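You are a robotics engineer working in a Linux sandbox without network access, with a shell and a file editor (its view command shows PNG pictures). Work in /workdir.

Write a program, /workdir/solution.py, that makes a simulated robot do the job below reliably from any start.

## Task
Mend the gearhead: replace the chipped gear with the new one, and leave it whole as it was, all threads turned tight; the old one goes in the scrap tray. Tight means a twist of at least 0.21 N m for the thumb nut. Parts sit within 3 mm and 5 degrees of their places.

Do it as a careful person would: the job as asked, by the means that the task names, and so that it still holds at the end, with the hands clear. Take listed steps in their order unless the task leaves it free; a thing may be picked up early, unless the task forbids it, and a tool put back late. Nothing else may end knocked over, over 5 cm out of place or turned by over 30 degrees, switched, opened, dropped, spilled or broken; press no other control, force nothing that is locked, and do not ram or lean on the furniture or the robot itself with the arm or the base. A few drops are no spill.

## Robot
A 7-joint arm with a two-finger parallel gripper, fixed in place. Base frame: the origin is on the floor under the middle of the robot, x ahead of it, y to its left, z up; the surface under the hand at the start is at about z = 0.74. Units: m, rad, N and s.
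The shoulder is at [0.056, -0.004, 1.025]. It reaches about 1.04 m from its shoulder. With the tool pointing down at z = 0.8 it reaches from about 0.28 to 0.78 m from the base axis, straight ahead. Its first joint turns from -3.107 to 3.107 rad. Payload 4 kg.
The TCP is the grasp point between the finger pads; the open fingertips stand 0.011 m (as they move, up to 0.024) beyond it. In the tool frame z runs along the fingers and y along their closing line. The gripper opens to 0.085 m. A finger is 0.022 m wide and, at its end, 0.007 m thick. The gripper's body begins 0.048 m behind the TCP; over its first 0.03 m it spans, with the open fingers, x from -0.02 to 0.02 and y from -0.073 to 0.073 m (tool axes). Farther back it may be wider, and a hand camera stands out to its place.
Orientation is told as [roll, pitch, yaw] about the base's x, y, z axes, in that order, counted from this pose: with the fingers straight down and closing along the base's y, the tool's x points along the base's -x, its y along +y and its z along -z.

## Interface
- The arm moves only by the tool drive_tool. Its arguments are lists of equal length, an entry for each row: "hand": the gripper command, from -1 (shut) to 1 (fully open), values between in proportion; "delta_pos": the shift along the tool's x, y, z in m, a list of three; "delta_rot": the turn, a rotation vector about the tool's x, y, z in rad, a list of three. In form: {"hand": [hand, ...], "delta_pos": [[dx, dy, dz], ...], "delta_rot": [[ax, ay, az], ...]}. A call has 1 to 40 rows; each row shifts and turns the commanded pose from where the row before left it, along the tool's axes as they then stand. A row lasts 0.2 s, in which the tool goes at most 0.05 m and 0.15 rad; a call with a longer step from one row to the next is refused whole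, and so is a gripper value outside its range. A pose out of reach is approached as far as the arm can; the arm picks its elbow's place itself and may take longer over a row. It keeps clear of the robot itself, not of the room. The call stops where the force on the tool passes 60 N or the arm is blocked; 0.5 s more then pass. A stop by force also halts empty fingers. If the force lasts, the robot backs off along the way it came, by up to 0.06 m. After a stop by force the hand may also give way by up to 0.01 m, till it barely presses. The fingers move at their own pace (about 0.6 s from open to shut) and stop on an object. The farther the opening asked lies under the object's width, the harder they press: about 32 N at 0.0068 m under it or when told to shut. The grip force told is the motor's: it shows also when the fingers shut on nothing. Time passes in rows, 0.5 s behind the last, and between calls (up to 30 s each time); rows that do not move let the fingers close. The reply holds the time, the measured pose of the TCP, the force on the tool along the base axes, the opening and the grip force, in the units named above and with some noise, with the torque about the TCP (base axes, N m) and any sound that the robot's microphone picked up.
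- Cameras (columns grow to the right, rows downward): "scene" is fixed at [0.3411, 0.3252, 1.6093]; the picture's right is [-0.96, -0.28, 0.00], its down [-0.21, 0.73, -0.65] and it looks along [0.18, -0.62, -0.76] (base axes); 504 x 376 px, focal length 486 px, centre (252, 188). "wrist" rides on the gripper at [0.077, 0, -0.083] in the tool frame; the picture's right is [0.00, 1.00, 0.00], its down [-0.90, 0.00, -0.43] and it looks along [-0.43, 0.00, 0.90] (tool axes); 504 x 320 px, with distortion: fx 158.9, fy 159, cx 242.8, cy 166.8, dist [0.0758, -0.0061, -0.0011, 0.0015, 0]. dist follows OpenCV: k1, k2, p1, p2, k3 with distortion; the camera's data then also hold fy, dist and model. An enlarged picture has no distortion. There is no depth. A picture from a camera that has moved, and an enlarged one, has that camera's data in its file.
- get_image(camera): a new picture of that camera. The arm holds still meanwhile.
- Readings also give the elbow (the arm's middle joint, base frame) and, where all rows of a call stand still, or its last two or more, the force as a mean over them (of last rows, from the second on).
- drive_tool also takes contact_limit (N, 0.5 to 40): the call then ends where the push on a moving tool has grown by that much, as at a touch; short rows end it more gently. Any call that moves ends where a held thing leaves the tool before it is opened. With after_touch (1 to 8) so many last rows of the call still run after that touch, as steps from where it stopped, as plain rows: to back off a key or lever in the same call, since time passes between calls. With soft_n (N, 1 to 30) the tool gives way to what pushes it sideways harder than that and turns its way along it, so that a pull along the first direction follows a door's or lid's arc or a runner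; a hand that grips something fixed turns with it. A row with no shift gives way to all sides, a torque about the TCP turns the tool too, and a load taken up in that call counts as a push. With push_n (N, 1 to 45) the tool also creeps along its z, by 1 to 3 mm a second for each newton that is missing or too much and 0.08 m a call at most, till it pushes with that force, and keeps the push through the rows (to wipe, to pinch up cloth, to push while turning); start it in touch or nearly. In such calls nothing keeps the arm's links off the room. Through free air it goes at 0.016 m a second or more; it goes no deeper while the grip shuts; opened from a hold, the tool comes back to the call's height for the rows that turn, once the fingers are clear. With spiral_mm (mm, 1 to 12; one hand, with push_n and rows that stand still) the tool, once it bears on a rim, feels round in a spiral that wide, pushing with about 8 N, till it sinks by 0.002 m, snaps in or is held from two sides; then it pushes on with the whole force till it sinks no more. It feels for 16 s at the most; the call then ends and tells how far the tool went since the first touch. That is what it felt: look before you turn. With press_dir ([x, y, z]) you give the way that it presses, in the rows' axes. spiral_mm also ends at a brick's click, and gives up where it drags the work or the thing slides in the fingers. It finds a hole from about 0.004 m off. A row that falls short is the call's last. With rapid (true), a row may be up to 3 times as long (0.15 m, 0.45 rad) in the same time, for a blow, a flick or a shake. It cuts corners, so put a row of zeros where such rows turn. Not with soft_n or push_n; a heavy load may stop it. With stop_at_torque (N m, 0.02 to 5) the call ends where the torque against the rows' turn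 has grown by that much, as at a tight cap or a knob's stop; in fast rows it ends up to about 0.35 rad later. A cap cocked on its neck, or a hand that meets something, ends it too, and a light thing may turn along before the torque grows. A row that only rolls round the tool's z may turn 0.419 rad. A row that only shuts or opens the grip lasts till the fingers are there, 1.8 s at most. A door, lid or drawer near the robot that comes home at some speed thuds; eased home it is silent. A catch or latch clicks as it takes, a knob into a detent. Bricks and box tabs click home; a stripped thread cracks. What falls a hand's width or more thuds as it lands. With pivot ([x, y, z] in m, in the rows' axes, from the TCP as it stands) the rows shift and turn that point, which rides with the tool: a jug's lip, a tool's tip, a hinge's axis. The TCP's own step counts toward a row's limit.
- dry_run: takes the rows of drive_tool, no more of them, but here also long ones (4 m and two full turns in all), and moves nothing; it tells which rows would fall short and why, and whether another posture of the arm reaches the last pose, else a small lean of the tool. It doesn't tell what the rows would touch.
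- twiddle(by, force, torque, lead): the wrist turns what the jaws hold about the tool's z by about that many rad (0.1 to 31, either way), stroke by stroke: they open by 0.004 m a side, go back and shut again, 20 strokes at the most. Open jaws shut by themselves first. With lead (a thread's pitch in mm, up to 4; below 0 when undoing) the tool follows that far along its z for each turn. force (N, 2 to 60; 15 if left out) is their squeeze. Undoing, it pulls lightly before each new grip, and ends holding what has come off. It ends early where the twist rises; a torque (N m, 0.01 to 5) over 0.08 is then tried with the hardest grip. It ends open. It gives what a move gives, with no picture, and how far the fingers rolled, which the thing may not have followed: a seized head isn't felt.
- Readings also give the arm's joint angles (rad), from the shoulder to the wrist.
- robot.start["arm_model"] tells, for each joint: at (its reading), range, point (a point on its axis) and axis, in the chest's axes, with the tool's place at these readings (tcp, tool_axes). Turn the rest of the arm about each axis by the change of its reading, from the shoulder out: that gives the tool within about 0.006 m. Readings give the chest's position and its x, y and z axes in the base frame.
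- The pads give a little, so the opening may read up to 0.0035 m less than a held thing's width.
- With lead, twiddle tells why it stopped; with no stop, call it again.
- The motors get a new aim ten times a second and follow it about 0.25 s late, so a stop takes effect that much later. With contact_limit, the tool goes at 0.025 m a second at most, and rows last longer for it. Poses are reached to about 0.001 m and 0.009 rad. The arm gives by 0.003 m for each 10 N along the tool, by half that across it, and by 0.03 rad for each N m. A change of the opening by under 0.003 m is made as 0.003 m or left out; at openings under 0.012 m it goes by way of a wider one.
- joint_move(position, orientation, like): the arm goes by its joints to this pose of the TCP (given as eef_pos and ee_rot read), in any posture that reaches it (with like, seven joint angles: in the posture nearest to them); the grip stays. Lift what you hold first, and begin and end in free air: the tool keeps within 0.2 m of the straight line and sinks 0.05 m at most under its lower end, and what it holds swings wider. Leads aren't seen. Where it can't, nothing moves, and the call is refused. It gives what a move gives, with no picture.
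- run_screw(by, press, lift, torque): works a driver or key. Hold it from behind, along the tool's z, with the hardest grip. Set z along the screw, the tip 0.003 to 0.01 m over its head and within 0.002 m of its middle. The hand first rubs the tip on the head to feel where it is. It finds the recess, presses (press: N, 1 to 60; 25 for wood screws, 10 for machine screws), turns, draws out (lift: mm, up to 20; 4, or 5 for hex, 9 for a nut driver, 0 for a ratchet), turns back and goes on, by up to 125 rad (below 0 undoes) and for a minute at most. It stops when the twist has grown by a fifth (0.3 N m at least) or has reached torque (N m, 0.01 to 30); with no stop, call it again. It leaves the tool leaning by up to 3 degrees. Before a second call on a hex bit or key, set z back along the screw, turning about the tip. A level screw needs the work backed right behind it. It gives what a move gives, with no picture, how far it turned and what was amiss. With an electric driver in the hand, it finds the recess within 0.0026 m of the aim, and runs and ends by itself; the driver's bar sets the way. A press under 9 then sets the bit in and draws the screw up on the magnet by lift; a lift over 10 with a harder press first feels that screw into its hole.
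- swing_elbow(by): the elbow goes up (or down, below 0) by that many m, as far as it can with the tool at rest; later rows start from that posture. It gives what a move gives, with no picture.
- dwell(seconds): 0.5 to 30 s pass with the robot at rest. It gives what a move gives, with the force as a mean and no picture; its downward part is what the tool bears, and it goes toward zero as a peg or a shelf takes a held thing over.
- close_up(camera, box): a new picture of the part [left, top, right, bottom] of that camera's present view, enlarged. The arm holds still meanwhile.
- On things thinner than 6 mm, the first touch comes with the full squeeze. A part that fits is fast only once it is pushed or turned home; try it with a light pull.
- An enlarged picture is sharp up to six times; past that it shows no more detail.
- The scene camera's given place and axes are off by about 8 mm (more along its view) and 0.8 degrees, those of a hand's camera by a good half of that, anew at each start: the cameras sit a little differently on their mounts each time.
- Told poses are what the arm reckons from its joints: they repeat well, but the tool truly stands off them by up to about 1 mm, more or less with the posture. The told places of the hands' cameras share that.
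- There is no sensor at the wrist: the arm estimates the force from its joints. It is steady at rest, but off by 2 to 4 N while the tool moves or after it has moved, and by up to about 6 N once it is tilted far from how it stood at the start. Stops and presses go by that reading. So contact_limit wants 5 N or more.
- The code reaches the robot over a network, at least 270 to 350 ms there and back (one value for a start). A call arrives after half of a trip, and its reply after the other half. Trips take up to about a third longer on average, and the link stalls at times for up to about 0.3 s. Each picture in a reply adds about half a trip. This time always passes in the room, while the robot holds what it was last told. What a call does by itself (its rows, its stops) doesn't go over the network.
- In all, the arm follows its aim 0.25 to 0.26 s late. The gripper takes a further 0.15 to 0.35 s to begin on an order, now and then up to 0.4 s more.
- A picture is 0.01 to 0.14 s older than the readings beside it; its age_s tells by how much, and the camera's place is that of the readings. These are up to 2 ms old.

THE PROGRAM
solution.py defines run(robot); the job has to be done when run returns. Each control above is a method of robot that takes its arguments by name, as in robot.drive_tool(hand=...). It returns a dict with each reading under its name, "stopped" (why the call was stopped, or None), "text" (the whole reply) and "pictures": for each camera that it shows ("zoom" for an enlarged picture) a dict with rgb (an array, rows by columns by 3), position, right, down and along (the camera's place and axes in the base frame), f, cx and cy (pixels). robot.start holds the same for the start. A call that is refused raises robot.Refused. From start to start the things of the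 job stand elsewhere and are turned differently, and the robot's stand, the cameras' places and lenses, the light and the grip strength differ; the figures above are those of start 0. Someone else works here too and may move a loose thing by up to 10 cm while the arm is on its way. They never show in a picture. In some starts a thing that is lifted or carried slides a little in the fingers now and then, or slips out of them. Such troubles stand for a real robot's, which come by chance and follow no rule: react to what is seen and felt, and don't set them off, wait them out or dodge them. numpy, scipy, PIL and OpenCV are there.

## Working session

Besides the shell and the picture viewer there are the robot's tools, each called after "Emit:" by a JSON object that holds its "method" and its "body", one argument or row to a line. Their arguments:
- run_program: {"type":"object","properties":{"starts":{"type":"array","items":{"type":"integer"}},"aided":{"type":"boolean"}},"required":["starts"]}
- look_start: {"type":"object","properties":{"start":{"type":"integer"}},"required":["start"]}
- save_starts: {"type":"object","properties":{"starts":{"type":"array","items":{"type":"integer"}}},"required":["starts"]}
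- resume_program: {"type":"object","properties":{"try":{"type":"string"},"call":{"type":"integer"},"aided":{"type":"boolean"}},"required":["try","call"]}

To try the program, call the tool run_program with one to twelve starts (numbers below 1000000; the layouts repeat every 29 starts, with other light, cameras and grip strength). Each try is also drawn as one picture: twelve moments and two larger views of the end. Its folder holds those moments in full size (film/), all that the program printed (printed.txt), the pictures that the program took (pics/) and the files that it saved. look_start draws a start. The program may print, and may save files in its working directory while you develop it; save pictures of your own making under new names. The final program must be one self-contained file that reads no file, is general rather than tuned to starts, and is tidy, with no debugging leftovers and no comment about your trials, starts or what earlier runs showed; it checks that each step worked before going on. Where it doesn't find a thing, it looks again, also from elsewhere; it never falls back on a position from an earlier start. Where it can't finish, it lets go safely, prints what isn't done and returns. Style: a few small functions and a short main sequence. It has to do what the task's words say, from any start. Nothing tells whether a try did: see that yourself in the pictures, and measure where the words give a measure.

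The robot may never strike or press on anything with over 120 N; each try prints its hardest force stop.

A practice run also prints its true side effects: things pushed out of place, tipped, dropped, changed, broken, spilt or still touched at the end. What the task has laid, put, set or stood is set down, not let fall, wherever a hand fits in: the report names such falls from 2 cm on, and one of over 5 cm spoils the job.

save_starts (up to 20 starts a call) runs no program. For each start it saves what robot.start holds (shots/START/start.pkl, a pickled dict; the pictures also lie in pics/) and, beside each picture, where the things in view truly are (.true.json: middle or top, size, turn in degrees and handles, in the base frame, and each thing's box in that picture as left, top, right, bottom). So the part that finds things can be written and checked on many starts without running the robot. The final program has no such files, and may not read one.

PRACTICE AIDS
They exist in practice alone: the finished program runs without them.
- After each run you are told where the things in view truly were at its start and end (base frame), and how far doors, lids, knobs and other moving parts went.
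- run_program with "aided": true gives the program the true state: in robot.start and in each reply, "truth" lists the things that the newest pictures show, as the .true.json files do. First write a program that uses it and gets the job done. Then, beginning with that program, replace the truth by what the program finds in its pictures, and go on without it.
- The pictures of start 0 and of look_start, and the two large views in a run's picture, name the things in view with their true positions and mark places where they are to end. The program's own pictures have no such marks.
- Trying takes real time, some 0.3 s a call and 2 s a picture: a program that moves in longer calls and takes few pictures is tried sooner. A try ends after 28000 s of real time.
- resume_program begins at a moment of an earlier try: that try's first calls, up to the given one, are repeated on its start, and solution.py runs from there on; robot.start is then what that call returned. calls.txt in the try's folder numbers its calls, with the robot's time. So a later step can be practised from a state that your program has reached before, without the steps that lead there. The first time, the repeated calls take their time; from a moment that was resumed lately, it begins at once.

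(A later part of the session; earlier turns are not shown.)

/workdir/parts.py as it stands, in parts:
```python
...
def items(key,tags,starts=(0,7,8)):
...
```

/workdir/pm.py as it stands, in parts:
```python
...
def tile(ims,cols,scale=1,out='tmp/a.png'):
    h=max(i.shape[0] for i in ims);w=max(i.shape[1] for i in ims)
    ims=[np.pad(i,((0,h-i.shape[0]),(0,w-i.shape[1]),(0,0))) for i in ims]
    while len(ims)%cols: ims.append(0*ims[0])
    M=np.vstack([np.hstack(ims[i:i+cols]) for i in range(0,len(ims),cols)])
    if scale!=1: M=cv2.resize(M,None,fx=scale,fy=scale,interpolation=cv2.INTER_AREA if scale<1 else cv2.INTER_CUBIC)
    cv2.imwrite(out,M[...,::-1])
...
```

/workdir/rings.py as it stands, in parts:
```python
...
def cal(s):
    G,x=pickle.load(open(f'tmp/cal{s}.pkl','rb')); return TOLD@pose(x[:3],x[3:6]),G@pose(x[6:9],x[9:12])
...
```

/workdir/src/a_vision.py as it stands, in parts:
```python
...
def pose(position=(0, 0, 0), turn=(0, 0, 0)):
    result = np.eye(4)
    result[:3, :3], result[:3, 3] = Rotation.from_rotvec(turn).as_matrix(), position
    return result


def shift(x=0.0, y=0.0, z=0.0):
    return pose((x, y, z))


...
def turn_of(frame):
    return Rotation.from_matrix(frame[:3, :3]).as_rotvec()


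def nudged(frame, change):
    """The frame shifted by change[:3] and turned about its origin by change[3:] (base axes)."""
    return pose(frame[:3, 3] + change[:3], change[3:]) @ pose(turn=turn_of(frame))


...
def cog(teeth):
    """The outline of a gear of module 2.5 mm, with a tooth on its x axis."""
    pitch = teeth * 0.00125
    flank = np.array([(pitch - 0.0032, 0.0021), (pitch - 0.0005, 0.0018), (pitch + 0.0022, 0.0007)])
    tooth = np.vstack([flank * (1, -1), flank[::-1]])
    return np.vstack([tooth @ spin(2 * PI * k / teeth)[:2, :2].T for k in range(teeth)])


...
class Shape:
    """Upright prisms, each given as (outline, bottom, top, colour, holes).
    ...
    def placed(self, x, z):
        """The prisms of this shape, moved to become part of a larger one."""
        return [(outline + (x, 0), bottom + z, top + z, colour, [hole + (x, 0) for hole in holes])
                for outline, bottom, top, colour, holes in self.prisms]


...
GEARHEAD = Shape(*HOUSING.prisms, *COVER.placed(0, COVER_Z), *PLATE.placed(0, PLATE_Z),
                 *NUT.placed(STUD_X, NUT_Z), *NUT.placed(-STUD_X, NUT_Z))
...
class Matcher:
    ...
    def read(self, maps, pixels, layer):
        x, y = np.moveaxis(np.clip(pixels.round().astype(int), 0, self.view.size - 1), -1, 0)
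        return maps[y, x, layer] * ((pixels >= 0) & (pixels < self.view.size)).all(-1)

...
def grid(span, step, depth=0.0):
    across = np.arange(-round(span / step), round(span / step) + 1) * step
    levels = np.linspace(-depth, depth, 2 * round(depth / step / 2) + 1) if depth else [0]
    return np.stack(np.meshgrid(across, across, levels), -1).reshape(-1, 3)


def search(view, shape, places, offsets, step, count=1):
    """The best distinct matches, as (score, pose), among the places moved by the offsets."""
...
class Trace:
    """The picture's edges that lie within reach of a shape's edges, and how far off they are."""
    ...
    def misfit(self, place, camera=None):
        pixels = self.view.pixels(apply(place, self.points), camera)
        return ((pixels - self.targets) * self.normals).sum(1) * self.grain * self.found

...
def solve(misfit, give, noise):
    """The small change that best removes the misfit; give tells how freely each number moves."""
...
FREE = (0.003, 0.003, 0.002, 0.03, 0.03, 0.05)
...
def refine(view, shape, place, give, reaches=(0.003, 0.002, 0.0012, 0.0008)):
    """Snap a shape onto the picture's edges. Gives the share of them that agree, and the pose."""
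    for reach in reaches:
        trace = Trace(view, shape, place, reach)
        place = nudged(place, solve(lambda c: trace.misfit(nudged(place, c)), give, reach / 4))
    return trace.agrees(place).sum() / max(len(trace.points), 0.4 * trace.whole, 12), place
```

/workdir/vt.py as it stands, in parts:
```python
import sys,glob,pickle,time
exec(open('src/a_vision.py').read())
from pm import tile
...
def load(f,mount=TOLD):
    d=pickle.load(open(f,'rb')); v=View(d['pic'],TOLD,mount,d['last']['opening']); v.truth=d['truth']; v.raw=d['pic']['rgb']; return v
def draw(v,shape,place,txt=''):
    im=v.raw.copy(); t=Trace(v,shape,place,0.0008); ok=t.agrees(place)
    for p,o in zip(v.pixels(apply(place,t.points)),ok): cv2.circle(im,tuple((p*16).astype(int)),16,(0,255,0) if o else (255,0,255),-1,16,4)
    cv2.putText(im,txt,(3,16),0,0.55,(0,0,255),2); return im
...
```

View /workdir/tmp/b.png

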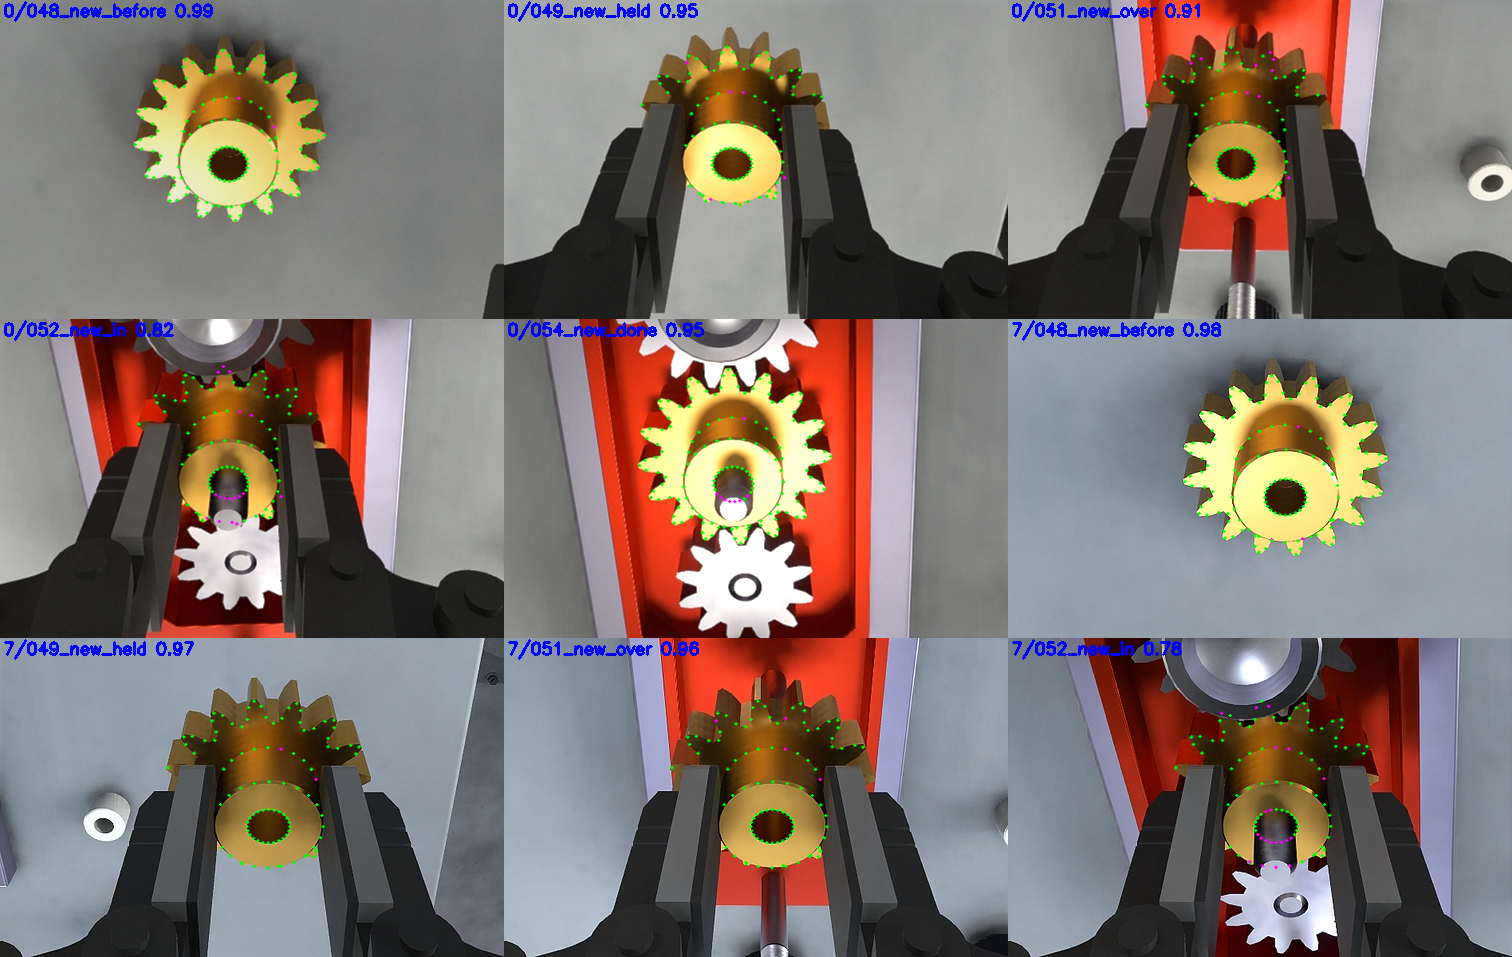

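View /workdir/tmp/c.png

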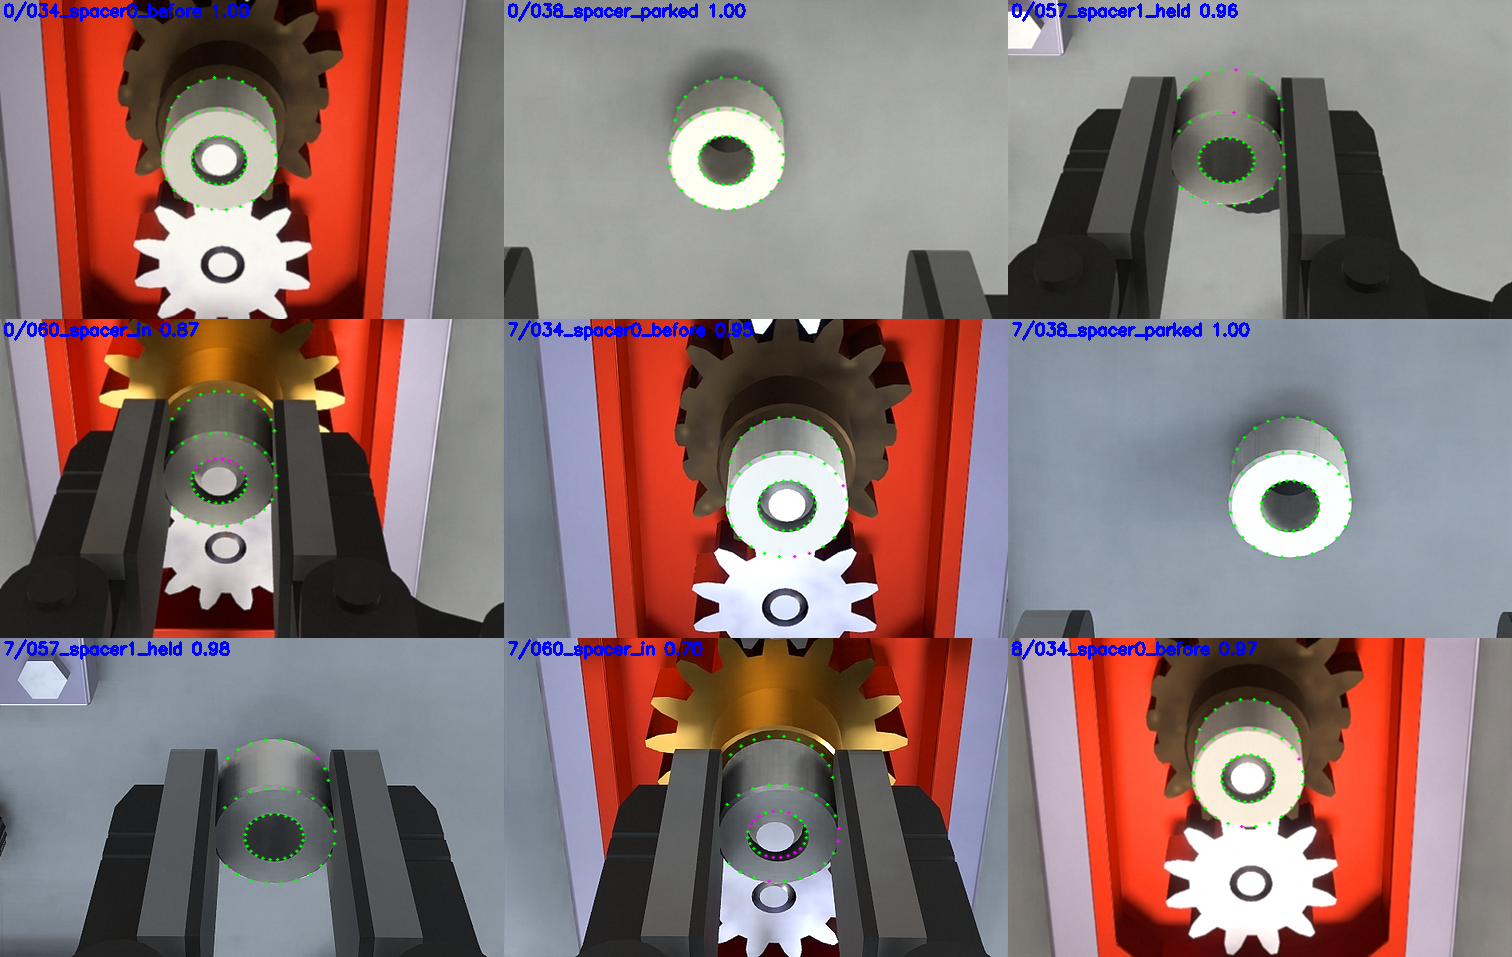

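```bash
cd /workdir; python3 parts.py plate before,parked,held,over,in,done; cp tmp/a.png tmp/b.png; python3 parts.py cover before,parked,held,over,in,done; cp tmp/a.png tmp/c.png; python3 parts.py old before,held
```

```text
0/022_plate0_before 0.87 [-0.25 -1.    0.  ] 0.0
0/072_plate1_before 0.93 [-0.37 -0.49  0.  ] 0.0
0/026_plate_parked 0.94 [-0.29 -0.62  0.  ] 0.0
0/023_plate0_held 0.89 [-0.56 -0.67  0.  ] 0.0
0/073_plate1_held 0.66 [ 0.01 -0.6   0.  ] 0.2
0/075_plate_over 0.73 [-0.27  0.2   0.  ] 0.2
0/076_plate_in 0.83 [-0.33 -1.15  0.  ] 0.2
0/078_plate_done 0.90 [-0.28 -1.2   0.  ] 0.1
7/022_plate0_before 0.75 [1.   1.04 0.  ] 0.1
7/072_plate1_before 0.84 [0.88 0.48 0.  ] -0.2
7/026_plate_parked 0.81 [1.18 0.75 0.  ] -0.1
7/023_plate0_held 0.55 [-0.32  0.44  0.  ] -0.0
7/073_plate1_held 0.63 [0.59 0.38 0.  ] 0.0
7/075_plate_over 0.79 [1.24 1.82 0.  ] -0.0
7/076_plate_in 0.83 [0.55 0.77 0.  ] -0.3
7/078_plate_done 0.83 [0.4  1.11 0.  ] -0.3
8/022_plate0_before 0.85 [0.83 0.8  0.  ] 0.1
8/072_plate1_before 0.91 [0.41 1.8  0.  ] 0.3
8/026_plate_parked 0.91 [0.8  1.76 0.  ] 0.3
8/023_plate0_held 0.63 [1.01 0.87 0.  ] 0.4
8/073_plate1_held 0.71 [1.05 0.53 0.  ] 0.4
8/075_plate_over 0.77 [1.8  1.32 0.  ] 0.3
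8/076_plate_in 0.83 [0.92 0.88 0.  ] 0.2
8/078_plate_done 0.83 [0.74 0.98 0.  ] 0.1
(0, 9.0, 0) 1882 {'d': 0.3, 'x': 0.4, 'y': 0.05, 'z': 0.15} in 0.78
(0, 9.0, 1) 572 {'r': -0.08, 'z': 1.51} in 0.52
(0, 9.0, 2) 409 {'r': -0.23, 'z': 0.46} in 0.48
(0, 9.0, 3) 516 {'r': 0.16, 'z': 0.76} in 0.72
(0, 9.0, 4) 572 {'r': 0.14, 'z': 0.82} in 0.73
0/028_cover0_before 0.72 [ 0. -1. -0.] 0.3
0/064_cover1_before 0.82 [ 0.11 -0.88 -0.  ] -0.1
0/032_cover_parked 0.87 [ 0.35 -1.02 -0.  ] -0.1
0/029_cover0_held 0.72 [-0.23 -1.25 -0.  ] 0.1
0/065_cover1_held 0.79 [-0.07 -0.68 -0.  ] 0.3
0/067_cover_over 0.72 [-0.53 -1.11  0.  ] 0.5
0/068_cover_in 0.79 [ 0.3  -1.23 -0.  ] 0.1
0/070_cover_done 0.76 [ 0.2 -0.3 -0. ] 0.2
7/028_cover0_before 0.73 [0.61 0.54 0.  ] -0.0
7/064_cover1_before 0.86 [0.05 0.55 0.  ] -0.3
7/032_cover_parked 0.81 [0.6  0.62 0.  ] -0.3
7/029_cover0_held 0.59 [0.34 0.4  0.  ] 0.3
7/065_cover1_held 0.58 [ 0.32 -0.28  0.  ] -0.1
7/067_cover_over 0.63 [0.29 0.41 0.  ] -0.4
7/068_cover_in 0.65 [0.54 0.65 0.  ] -0.1
7/070_cover_done 0.79 [ 0.58  0.89 -0.  ] 0.1
8/028_cover0_before 0.84 [ 1.07  0.5  -0.  ] 0.2
8/064_cover1_before 0.81 [ 0.72  1.27 -0.  ] 0.2
8/032_cover_parked 0.83 [ 0.68  1.45 -0.  ] 0.2
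8/029_cover0_held 0.68 [1.13 0.89 0.  ] 0.0
8/065_cover1_held 0.72 [ 1.66  0.66 -0.  ] 0.1
8/067_cover_over 0.73 [0.94 0.48 0.  ] -0.2
8/068_cover_in 0.72 [ 0.88  1.18 -0.  ] 0.3
8/070_cover_done 0.81 [ 0.74  1.16 -0.  ] 0.2
(0, 28.0, 0) 1951 {'d': -0.01, 'x': 0.07, 'y': -0.15, 'z': -0.17} in 0.72
(0, 28.0, 1) 570 {'r': -0.12, 'z': 3.0} in 0.52
(0, 28.0, 2) 308 {'r': -0.35, 'z': 0.47} in 0.51
(0, 28.0, 3) 574 {'r': 0.25, 'z': 0.41} in 0.53
(1, 28.0, 0) 285 {'r': -0.41, 'z': 0.38} in 0.73
(1, 47.0, 0) 515 {'r': 0.09, 'z': 0.66} in 0.56
0/040_old0_before 0.81 [ 0.82 -0.71  0.  ] 0.0
0/041_old0_held 0.81 [ 1.3  -1.11 -0.  ] 0.0
7/040_old0_before 0.81 [1.46 0.33 0.  ] 0.0
7/041_old0_held 0.88 [1.94 0.79 0.  ] 0.2
8/040_old0_before 0.77 [ 2.34 -0.    0.  ] 0.1
8/041_old0_held 0.80 [ 2.02  0.52 -0.  ] 0.1
(0, 10.0, 0) 324 {'r': 0.15, 'z': 0.02} in 0.86
(1, 10.0, 0) 59 {'r': 0.03, 'z': 0.24} in 0.93
(1, 22.0, 0) 128 {'r': -0.26, 'z': 0.15} in 0.62
(1, 22.0, 1) 136 {'r': -0.07, 'z': 0.13} in 0.92
```

View /workdir/tmp/b.png

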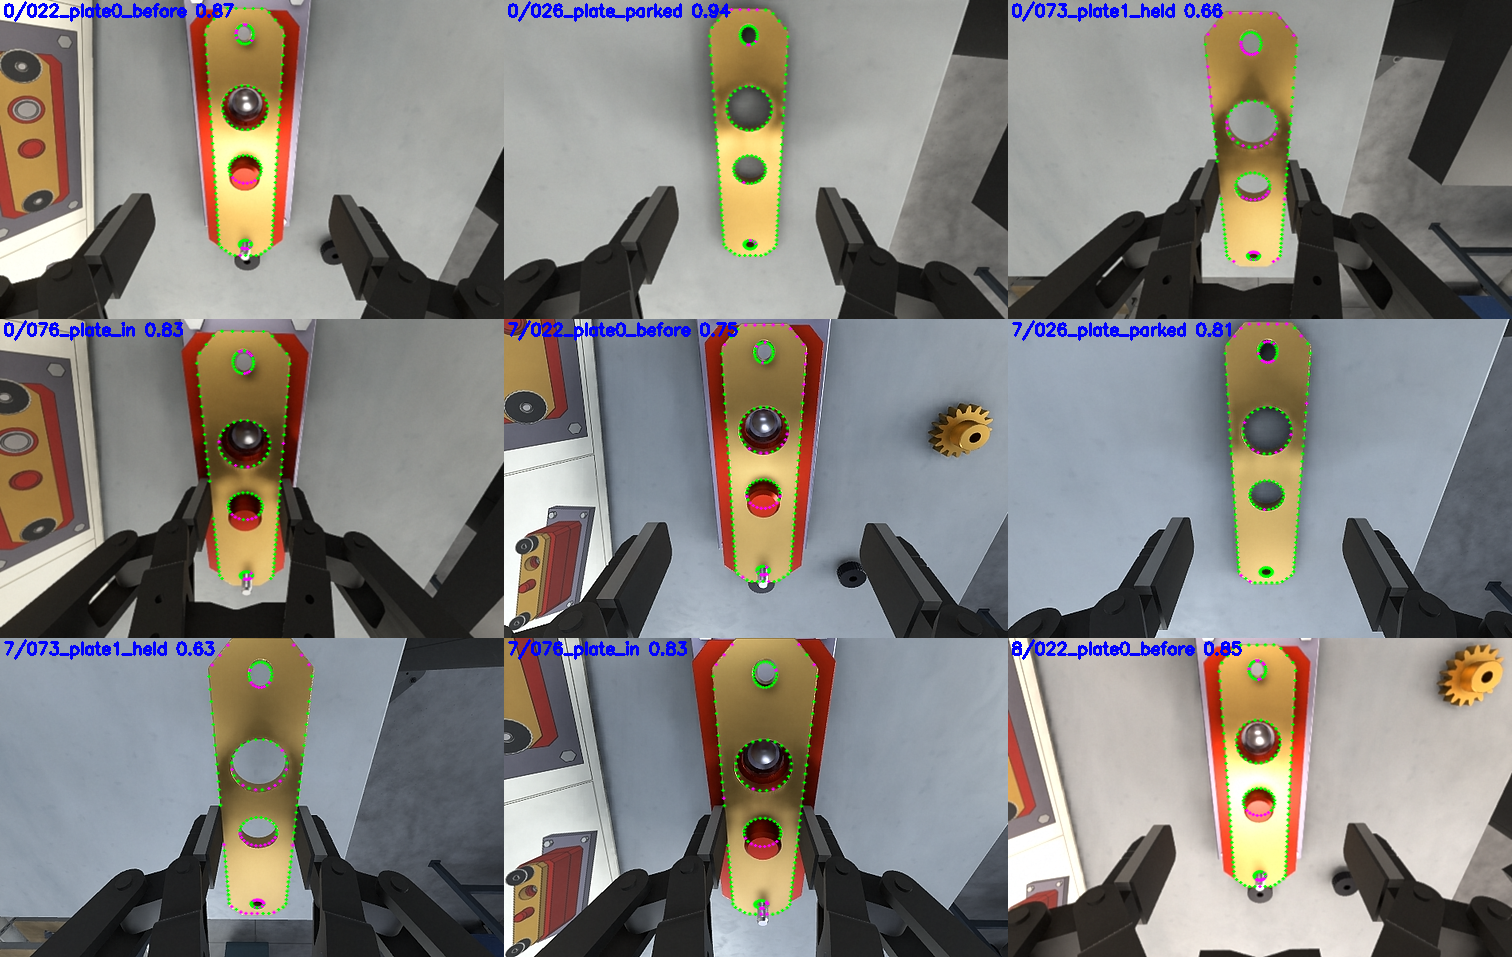

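View /workdir/tmp/c.png

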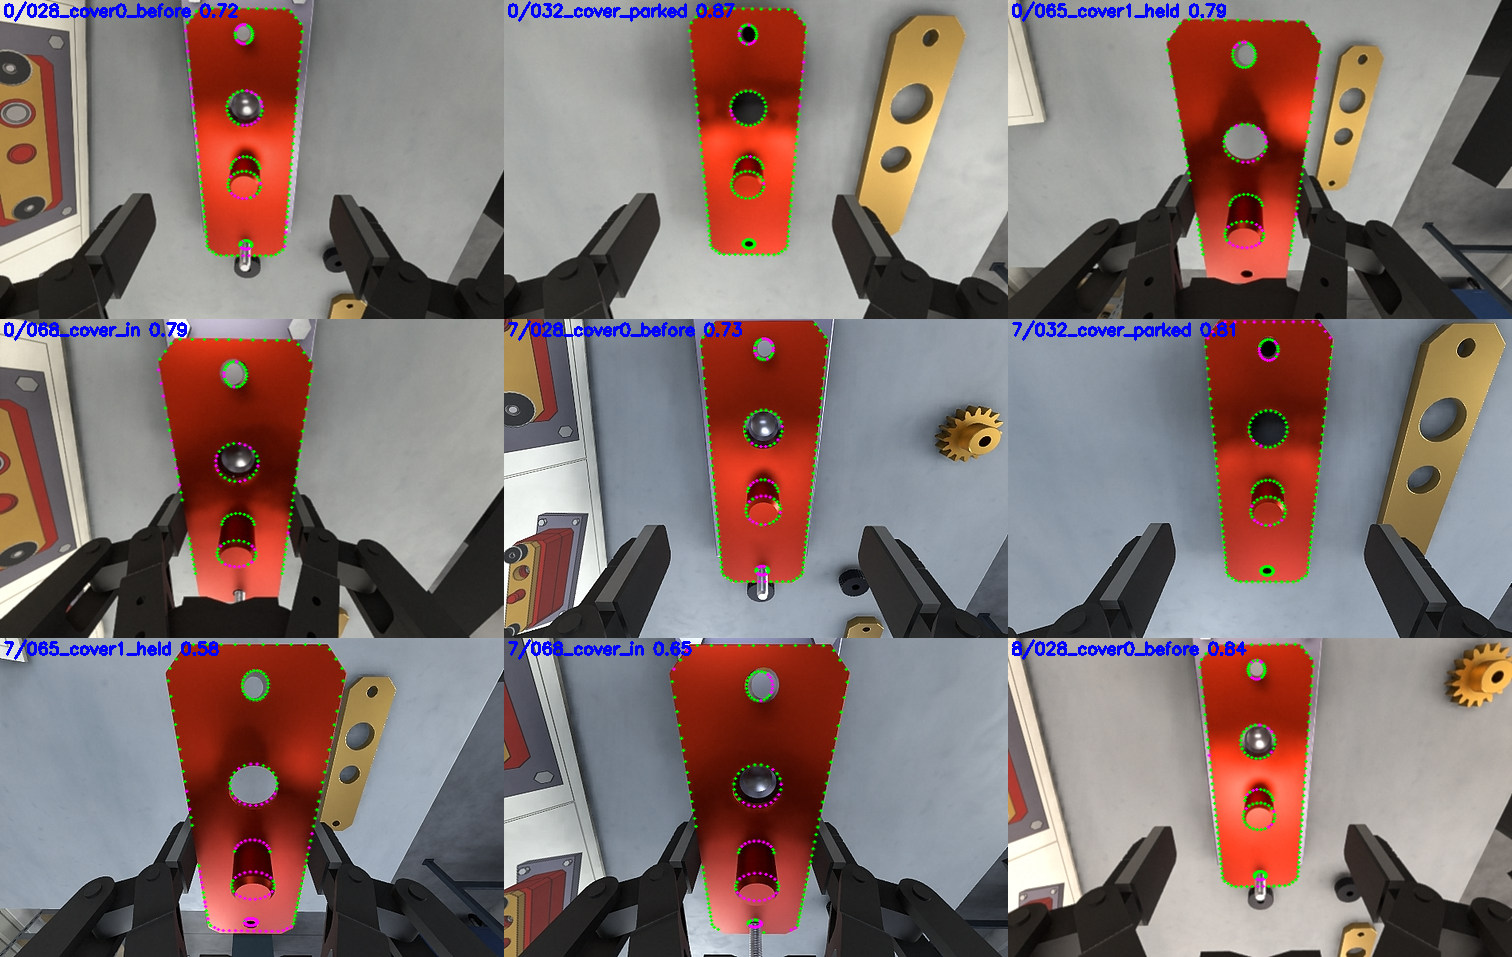

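```bash
cd /workdir; python3 - <<'EOF'
s=open('src/a_vision.py').read()
s=s.replace("(pitch - 0.0032, 0.0021), (pitch - 0.0005, 0.0018), (pitch + 0.0022, 0.0007)","(pitch - 0.0031, 0.0022), (pitch - 0.0005, 0.002), (pitch + 0.0023, 0.0008)")
open('src/a_vision.py','w').write(s)
EOF
cat > cal2.py <<'EOF'
exec(open('parts.py').read().split("if __name__=='__main__':\n    key")[0])
def joint(views,G,shape,give,mount=TOLD):
    for v in views: v.camera=v.tool@mount
    tr=[]
    for v in views:
        sc,p=search(v,GEARHEAD,[G],grid(0.02,0.002,0.012),0.002)[0]
        q,p=refine(v,GEARHEAD,p,FREE,(0.004,0.003,0.002,0.0012,0.0008)); tr.append(Trace(v,shape,p,0.0008))
    for noise in(0.01,0.001,0.0003,0.0002,0.0002):
        def mis(c): return np.concatenate([t.misfit(nudged(G,c[6:]),t.view.tool@mount@pose(c[:3],c[3:6])) for t in tr])
        c=solve(mis,give,noise); r=mis(c); G=nudged(G,c[6:]); mount=mount@pose(c[:3],c[3:6])
        for v in views: v.camera=v.tool@mount
        if noise<0.0005: tr=[Trace(v,shape,G,0.0012) for v in views]
    return mount,G,np.percentile(abs(r[r!=0]),[50,75])*1000
if __name__=='__main__':
  for s in(0,7,8,12):
    views=[load(f) for f in sorted(glob.glob(f'runs/007_start{s}/*_cal.pkl'))]
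    c=[t for t in views[0].truth if t['name']=='gear cover'][0]
    G0=pose([*c['centre'][:2],0.74],[0,0,np.radians(c['yaw'])])
    for give in([0.01]*6+[0.01,0.01,1e-7,1e-7,1e-7,0.05],[0.01]*6+[0.01,0.01,1e-7,0.01,0.01,0.05],[0.01]*6+[0.01,0.01,0.01,0.01,0.01,0.05]):
        m,G,r=joint(views,G0,GEARHEAD,give); d=inv(TOLD)@m; e=inv(G0)@G
        print(s,d[:3,3]*1000,turn_of(d)*1000,'G',e[:3,3]*1000,turn_of(e)*1000,r)
        if give[8]<1e-5 and give[9]>1e-5: pickle.dump((m,G),open(f'tmp/m{s}.pkl','wb'))
    if s!=12: m,G=cal(s); d=inv(TOLD)@m; print('  old',d[:3,3]*1000,turn_of(d)*1000)
EOF
python3 cal2.py
```

```text
0 [ 3.62  1.42 -0.87] [  2.78  10.71 -15.28] G [ 0.81 -0.13 -0.  ] [ 0.  -0.   8.8] [0.27 0.48]
0 [ 3.21  2.52 -1.19] [  9.19  13.68 -24.14] G [ 0.95  0.27 -0.  ] [ 5.73 -3.5  18.15] [0.28 0.48]
0 [3.58 1.42 0.27] [  7.15  11.35 -20.64] G [ 0.99  0.22 -1.52] [ 3.96 -2.6  13.94] [0.26 0.47]
  old [ 4.26  1.06 -0.62] [ 0.35  7.   -8.76]
7 [-2.48 -1.65  8.41] [ 1.64 -5.65 -7.69] G [-0.86 -0.13 -0.  ] [ 0.   -0.    8.22] [0.24 0.43]
7 [-2.68 -1.55  8.44] [  2.15  -4.32 -10.43] G [-0.77 -0.1  -0.  ] [ 0.62 -2.26 11.1 ] [0.24 0.43]
7 [-2.69 -2.79 10.68] [  1.94  -4.33 -10.96] G [-0.79 -0.05 -2.57] [ 0.35 -1.68 11.61] [0.23 0.37]
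  old [-2.06 -2.42  8.55] [-3.23 -8.41 -0.67]
8 [-0.81  5.12 -4.99] [ 4.1  11.95  1.49] G [-1.34  0.22 -0.  ] [ 0.    0.   11.42] [0.27 0.5 ]
8 [-0.83  5.47 -4.93] [ 6.05 12.21  0.14] G [-1.33  0.57 -0.  ] [ 6.51 -0.44 12.35] [0.25 0.45]
8 [-0.61  4.61 -3.51] [ 5.33 10.92  1.68] G [-1.3   0.56 -1.57] [ 5.83 -0.22 10.62] [0.25 0.44]
  old [-0.32  4.52 -4.74] [ 0.67  8.76 11.12]
12 [ 3.66  4.35 -7.13] [ 6.93 16.2  -9.11] G [-0.15  0.6  -0.  ] [ 0.   -0.    9.09] [0.28 0.5 ]
12 [ 3.48  4.48 -7.05] [  7.89  17.44 -12.54] G [-0.1   0.91 -0.  ] [ 5.55 -1.4  12.49] [0.26 0.47]
12 [ 3.57  2.83 -4.79] [  5.12  16.81 -11.48] G [-0.06  0.82 -2.42] [ 3.31 -2.56 11.18] [0.24 0.43]
```

```bash
cd /workdir; cat > cal3.py <<'EOF'
exec(open('cal2.py').read().split("if __name__=='__main__':\n  for")[0])
LID=Shape(*PLATE.placed(0, PLATE_Z), *NUT.placed(STUD_X, NUT_Z), *NUT.placed(-STUD_X, NUT_Z))
ims=[]
for s in(0,7,8,12):
    fs=sorted(glob.glob(f'runs/007_start{s}/*_cal.pkl'))
    views=[load(f) for f in fs]
    c=[t for t in views[0].truth if t['name']=='gear cover'][0]
    G0=pose([*c['centre'][:2],0.74],[0,0,np.radians(c['yaw'])])
    for name,sh,vs in(('all',GEARHEAD,views),('lid',LID,views),('lid-notilt',LID,views[:1]+views[2:])):
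        m,G,r=joint(vs,G0,sh,[0.01]*6+[0.01,0.01,1e-7,1e-7,1e-7,0.05]); d=inv(TOLD)@m; e=inv(G0)@G
        print(s,name,d[:3,3]*1000,turn_of(d)*1000,'G',e[:3,3]*1000,turn_of(e)*1000,r)
    for v in views:
        v.camera=v.tool@m
        q,p=refine(v,LID,G,FREE,(0.002,0.0012,0.0008,0.0008)); e=inv(G@shift(z=.07))@p@shift(z=.07); t=Trace(v,LID,p,0.0008); r=abs(t.misfit(p))[t.found]
        print('    ',e[:3,3]*1000,turn_of(e)*1000,'%.2f'%q,np.median(r).round(5)*1000)
        if s==8: ims.append(draw(v,GEARHEAD,G))
tile(ims,2,1.5)
d=pickle.load(open(fs[0],'rb'))['pic']; print({k:v for k,v in d.items() if k!='rgb'},d['rgb'].shape)
EOF
python3 cal3.py
```

```text
0 all [ 3.62  1.42 -0.87] [  2.78  10.71 -15.28] G [ 0.81 -0.13 -0.  ] [ 0.  -0.   8.8] [0.27 0.48]
0 lid [ 3.83  1.18 -0.68] [  1.61   9.57 -12.91] G [ 0.89 -0.14 -0.  ] [-0.   -0.    5.58] [0.24 0.42]
0 lid-notilt [ 3.36  1.73 -0.83] [  5.31  12.58 -23.26] G [ 0.8  -0.11 -0.  ] [ 0.   -0.   16.74] [0.22 0.41]
     [-0.04  0.19 -0.02] [10.79  2.72  0.78] 0.88 0.16
     [-0.14 -0.44  0.04] [ -3.45 -14.36 -12.13] 0.84 0.19
     [ 0.08 -0.18  0.5 ] [ -8.03 -14.97  -0.98] 0.86 0.19
     [-0.24  0.06  0.07] [-7.12 -8.97  2.62] 0.87 0.12000000000000001
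     [-0.14 -0.22  0.19] [-1.6   3.59 -0.8 ] 0.85 0.27999999999999997
     [0.03 0.07 0.03] [ 21.24 -11.75  -2.34] 0.87 0.22
7 all [-2.48 -1.65  8.41] [ 1.64 -5.65 -7.69] G [-0.86 -0.13 -0.  ] [ 0.   -0.    8.22] [0.24 0.43]
7 lid [-1.94 -2.78  8.75] [-4.73 -9.31  1.62] G [-0.78 -0.12 -0.  ] [-0.    0.   -2.38] [0.2  0.37]
7 lid-notilt [-1.9  -2.74  8.64] [-4.11 -9.56  2.1 ] G [-0.72 -0.09  0.  ] [-0.    0.   -2.92] [0.18 0.3 ]
     [-0.03 -0.07  0.11] [ 3.04 -1.31 -1.28] 0.89 0.16
     [-0.34 -0.78 -0.16] [-3.73 -1.24 -3.01] 0.89 0.16
     [0.04 0.02 0.59] [-11.31  -8.07  -0.48] 0.89 0.17
     [-0.16 -0.06  0.01] [-13.17 -10.     3.6 ] 0.91 0.08
     [ 0.01  0.01 -0.28] [-10.51   1.28   1.18] 0.85 0.17
     [ 0.09 -0.07  0.7 ] [ 1.1  -7.85 -2.36] 0.90 0.19
8 all [-0.81  5.12 -4.99] [ 4.1  11.95  1.49] G [-1.34  0.22 -0.  ] [ 0.    0.   11.42] [0.27 0.5 ]
8 lid [-0.87  4.56 -4.44] [ 1.05 12.03  6.8 ] G [-1.23  0.05 -0.  ] [-0.    0.    5.37] [0.24 0.42]
8 lid-notilt [-0.91  4.66 -4.55] [ 2.01 12.33  4.33] G [-1.26  0.1  -0.  ] [-0.   -0.    8.11] [0.22 0.39]
     [ 0.14  0.18 -0.38] [6.84 5.16 0.26] 0.84 0.12999999999999998
     [-0.11 -0.54  0.04] [ 2.46 -8.34 -9.56] 0.85 0.2
     [-0.01 -0.09  0.89] [-11.98 -16.65   1.14] 0.89 0.18000000000000002
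     [-0.03  0.05  0.26] [-9.92 -9.32  3.05] 0.86 0.12999999999999998
     [ 0.19 -0.05  0.56] [ 2.   13.49 -0.65] 0.85 0.23
     [-0.32  0.02  0.46] [  5.81 -11.95  -1.09] 0.90 0.22
12 all [ 3.66  4.35 -7.13] [ 6.93 16.2  -9.11] G [-0.15  0.6  -0.  ] [ 0.   -0.    9.09] [0.28 0.5 ]
12 lid [ 3.85  3.33 -6.58] [ 1.42 14.85 -3.91] G [-0.13  0.49 -0.  ] [-0.  -0.   2.9] [0.25 0.43]
12 lid-notilt [ 3.71  3.52 -6.62] [ 3.04 15.86 -9.01] G [-0.16  0.53  0.  ] [ 0.   -0.    8.13] [0.24 0.39]
     [ 0.11  0.21 -0.43] [15.35  1.98 -0.58] 0.85 0.12999999999999998
     [-0.36 -0.26 -0.5 ] [-15.92 -14.53 -14.38] 0.81 0.23
     [-0.19 -0.02  1.08] [ -4.29 -20.56   0.07] 0.86 0.16
     [-0.17  0.08  0.43] [ -8.44 -14.44   5.12] 0.84 0.12999999999999998
     [-0.12  0.03  0.71] [-7.3   8.94  0.09] 0.84 0.27999999999999997
     [-0.12 -0.09  0.78] [ 11.14 -14.98  -2.6 ] 0.87 0.24000000000000002
{'position': array([ 0.29, -0.55,  0.98]), 'right': array([0.71, 0.71, 0.  ]), 'down': array([ 0.64, -0.64,  0.43]), 'along': array([ 0.3, -0.3, -0.9]), 'f': 469.5, 'cx': 257.5, 'cy': 163.0, 'age_s': 0.013} (319, 504, 3)
```

View /workdir/tmp/a.png

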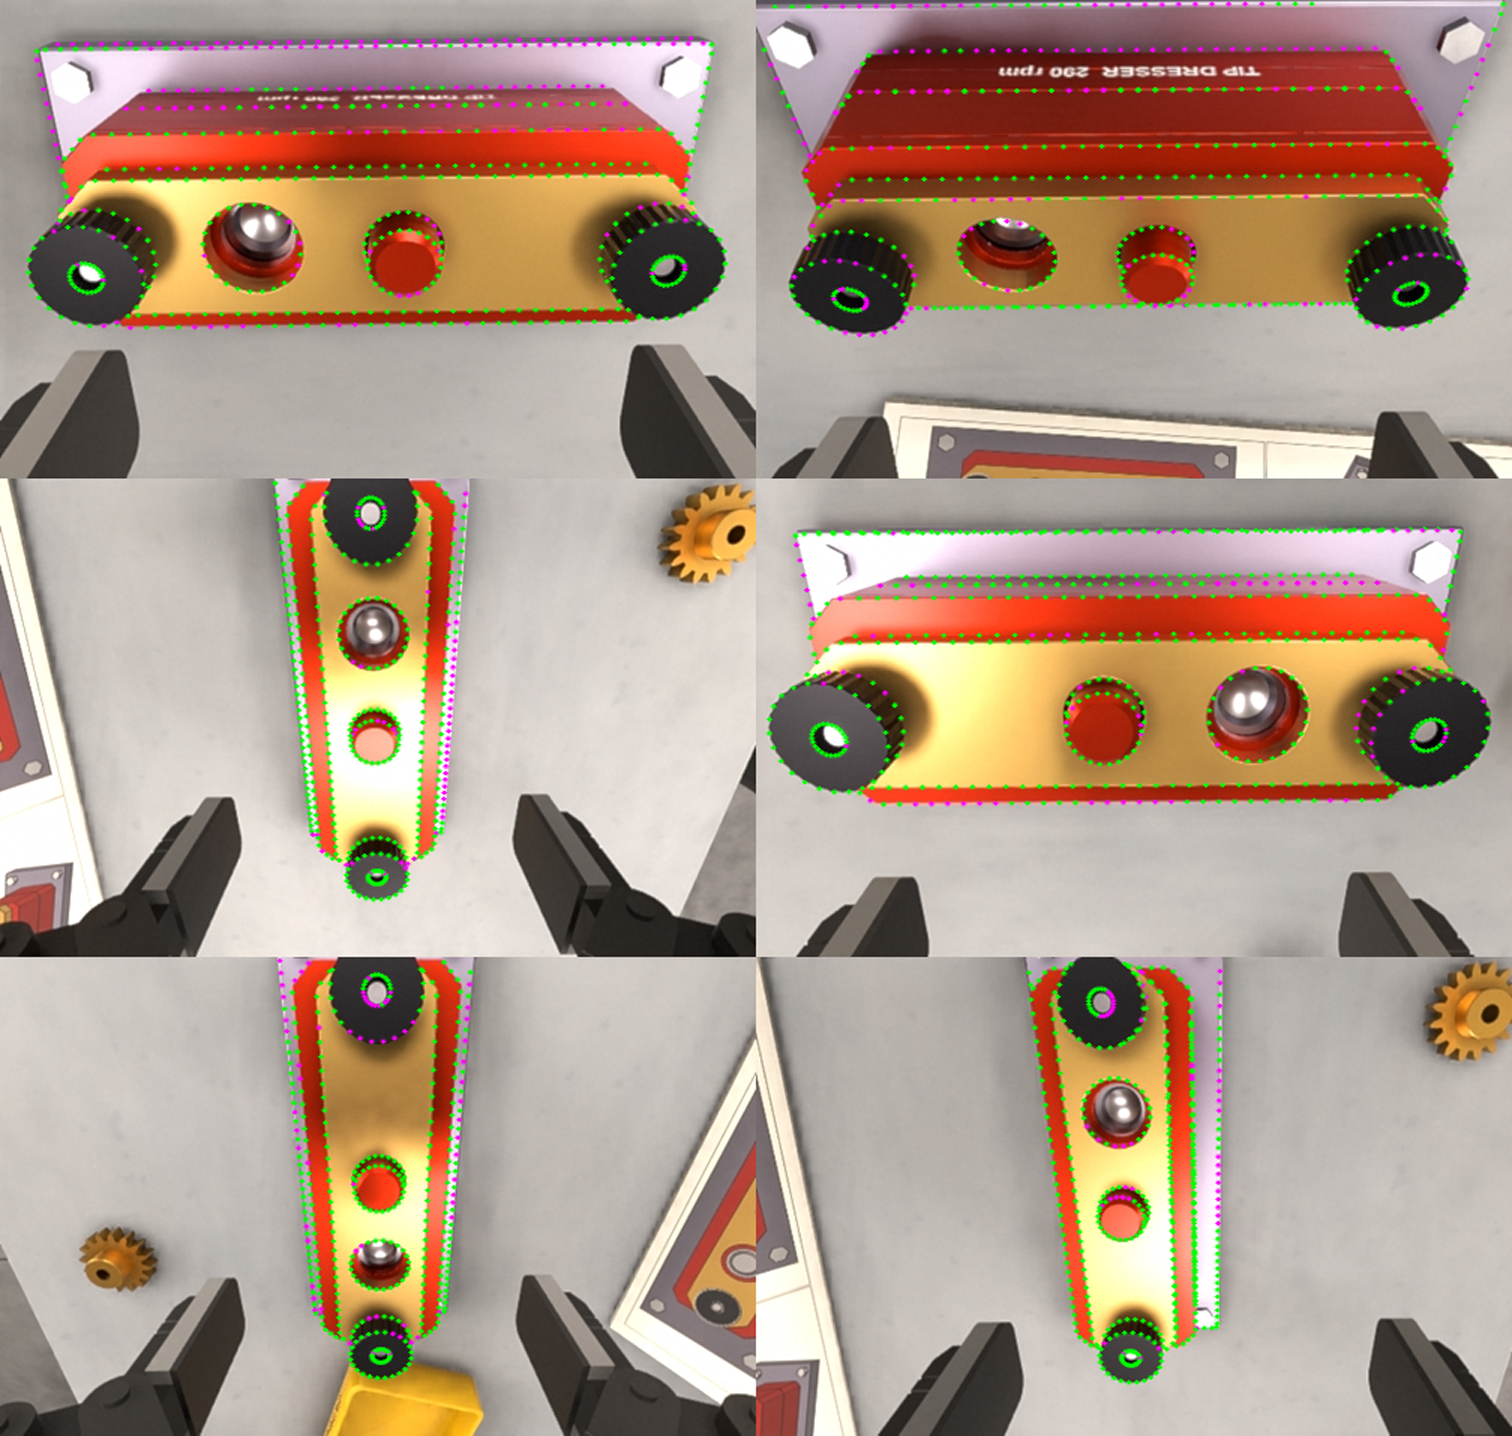

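```bash
cd /workdir; cat > cal4.py <<'EOF'
exec(open('cal2.py').read().split("if __name__=='__main__':\n  for")[0])
LID=Shape(*PLATE.placed(0, PLATE_Z), *NUT.placed(STUD_X, NUT_Z), *NUT.placed(-STUD_X, NUT_Z))
for s in(0,7,8,12):
    fs=sorted(glob.glob(f'runs/007_start{s}/*_cal.pkl'))+glob.glob(f'runs/007_start{s}/*nutA_on.pkl')
    views=[load(f) for f in fs]
    c=[t for t in views[0].truth if t['name']=='gear cover'][0]
    G0=pose([*c['centre'][:2],0.74],[0,0,np.radians(c['yaw'])])
    m,G,r=joint(views[:-1],G0,LID,[0.01]*6+[0.01,0.01,1e-7,1e-7,1e-7,0.05])
    for v in views: v.camera=v.tool@m; v.f0=v.f; v.c0=v.centre.copy()
    x=np.zeros(8)
    for it in range(4):
        tr=[Trace(v,LID,G,0.0012) for v in views]
        for t in tr: t.P=t.points.copy()
        def mis(c):
            y=x+c[12:]
            for t in tr:
                v=t.view; v.f=v.f0*(1+y[:2]); v.centre=v.c0+y[2:4]*1000; t.points=t.P*[1+y[4],1,1]+[0,0,1]*(t.P[:,2:]>0.072)*y[5]
            out=np.concatenate([t.misfit(nudged(G,c[6:12]),t.view.tool@m@pose(c[:3],c[3:6])) for t in tr])
            for v in views: v.f=v.f0*(1+y[:2].mean())
            return out
        c=solve(mis,[0.01]*6+[0.01,0.01,1e-7,0.01,0.01,0.05]+[0.01,0.01,0.003,0.003,1e-7,0.001,1e-7,1e-7],0.0002); r=mis(c); x=x+c[12:]; G=nudged(G,c[6:12]); m=m@pose(c[:3],c[3:6])
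        for v in views: v.camera=v.tool@m
    d=inv(TOLD)@m; e=inv(G0)@G
    print(s,d[:3,3]*1000,turn_of(d)*1000,'G',e[:3,3]*1000,turn_of(e)*1000,'x',x*1000,np.percentile(abs(r[r!=0]),[50,75])*1000)
np.set_printoptions(precision=6)
for f in fs:
    d=pickle.load(open(f,'rb')); p=d['pic']; print({k:v for k,v in p.items() if k!='rgb'},p['rgb'].shape,d['last']['ee_rot'])
EOF
python3 cal4.py
```

```text
0 [ 4.33  1.17 -0.54] [ 1.96  7.01 -8.83] G [ 0.98 -0.43 -0.  ] [-4.27 -0.41  0.39] x [ 0.65  0.16  0.18 -0.06 -0.   -0.25  0.    0.  ] [0.22 0.41]
7 [-1.95 -3.1   7.89] [ -7.74 -10.2    2.2 ] G [-0.8  -0.71 -0.  ] [-8.04  0.36 -3.04] x [ 7.57  7.61 -0.3   0.6   0.   -0.31  0.    0.  ] [0.18 0.36]
8 [-0.49  4.13 -3.19] [-3.51  9.72 12.08] G [-1.32 -0.11 -0.  ] [-2.68  1.81 -0.66] x [-5.66 -6.91  0.02  1.09 -0.   -0.22  0.    0.  ] [0.22 0.4 ]
12 [ 4.06  2.45 -4.73] [-7.12 13.97 -0.13] G [-0.12 -0.02 -0.  ] [-7.79 -0.32 -1.68] x [-8.89 -9.71  0.15  1.81  0.   -0.32  0.    0.  ] [0.23 0.39]
{'position': array([ 0.295 , -0.5461,  0.9826]), 'right': array([0.7074, 0.7068, 0.0005]), 'down': array([ 0.6385, -0.6395,  0.4281]), 'along': array([ 0.303 , -0.3026, -0.9037]), 'f': 469.5, 'cx': 257.5, 'cy': 163.0, 'age_s': 0.013} (319, 504, 3) [0.0, 0.002, -0.784]
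{'position': array([ 0.2598, -0.515 ,  0.9439]), 'right': array([0.7076, 0.7066, 0.0026]), 'down': array([ 0.4679, -0.4713,  0.7476]), 'along': array([ 0.5295, -0.5278, -0.6642]), 'f': 450.6, 'cx': 251.9, 'cy': 205.5, 'age_s': 0.026} (319, 504, 3) [0.001, -0.401, -0.785]
{'position': array([ 0.3074, -0.6552,  0.9634]), 'right': array([-0.702 ,  0.7122, -0.005 ]), 'down': array([0.6421, 0.6358, 0.4284]), 'along': array([ 0.3082,  0.2976, -0.9036]), 'f': 264.5, 'cx': 253.2, 'cy': 173.4, 'age_s': 0.035} (319, 504, 3) [-0.005, 0.003, 0.78]
{'position': array([ 0.396 , -0.6484,  0.9617]), 'right': array([-0.7028, -0.7114,  0.0001]), 'down': array([-0.6421,  0.6346,  0.4302]), 'along': array([-0.3062,  0.3023, -0.9027]), 'f': 399.2, 'cx': 252.1, 'cy': 201.1, 'age_s': 0.024} (319, 504, 3) [0.002, 0.002, 2.367]
{'position': array([ 0.4014, -0.5616,  0.9619]), 'right': array([ 0.7011, -0.7131, -0.003 ]), 'down': array([-0.6439, -0.6348,  0.4272]), 'along': array([-0.3065, -0.2975, -0.9041]), 'f': 262.0, 'cx': 252.5, 'cy': 173.3, 'age_s': 0.016} (319, 504, 3) [-0.002, 0.002, -2.365]
{'position': array([ 0.2793, -0.6424,  1.0121]), 'right': array([-0.707 ,  0.7072, -0.0009]), 'down': array([0.6373, 0.6378, 0.4326]), 'along': array([ 0.3064,  0.3053, -0.9016]), 'f': 334.0, 'cx': 291.9, 'cy': 191.7, 'age_s': 0.036} (319, 504, 3) [-0.002, -0.002, 0.785]
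{'position': array([ 0.3531, -0.6105,  0.9677]), 'right': array([-0.7087,  0.7056,  0.0039]), 'down': array([0.6374, 0.6378, 0.4323]), 'along': array([ 0.3025,  0.3089, -0.9018]), 'f': 862.2, 'cx': 253.8, 'cy': 112.4, 'age_s': 0.018} (319, 504, 3) [0.003, -0.002, 0.789]
```

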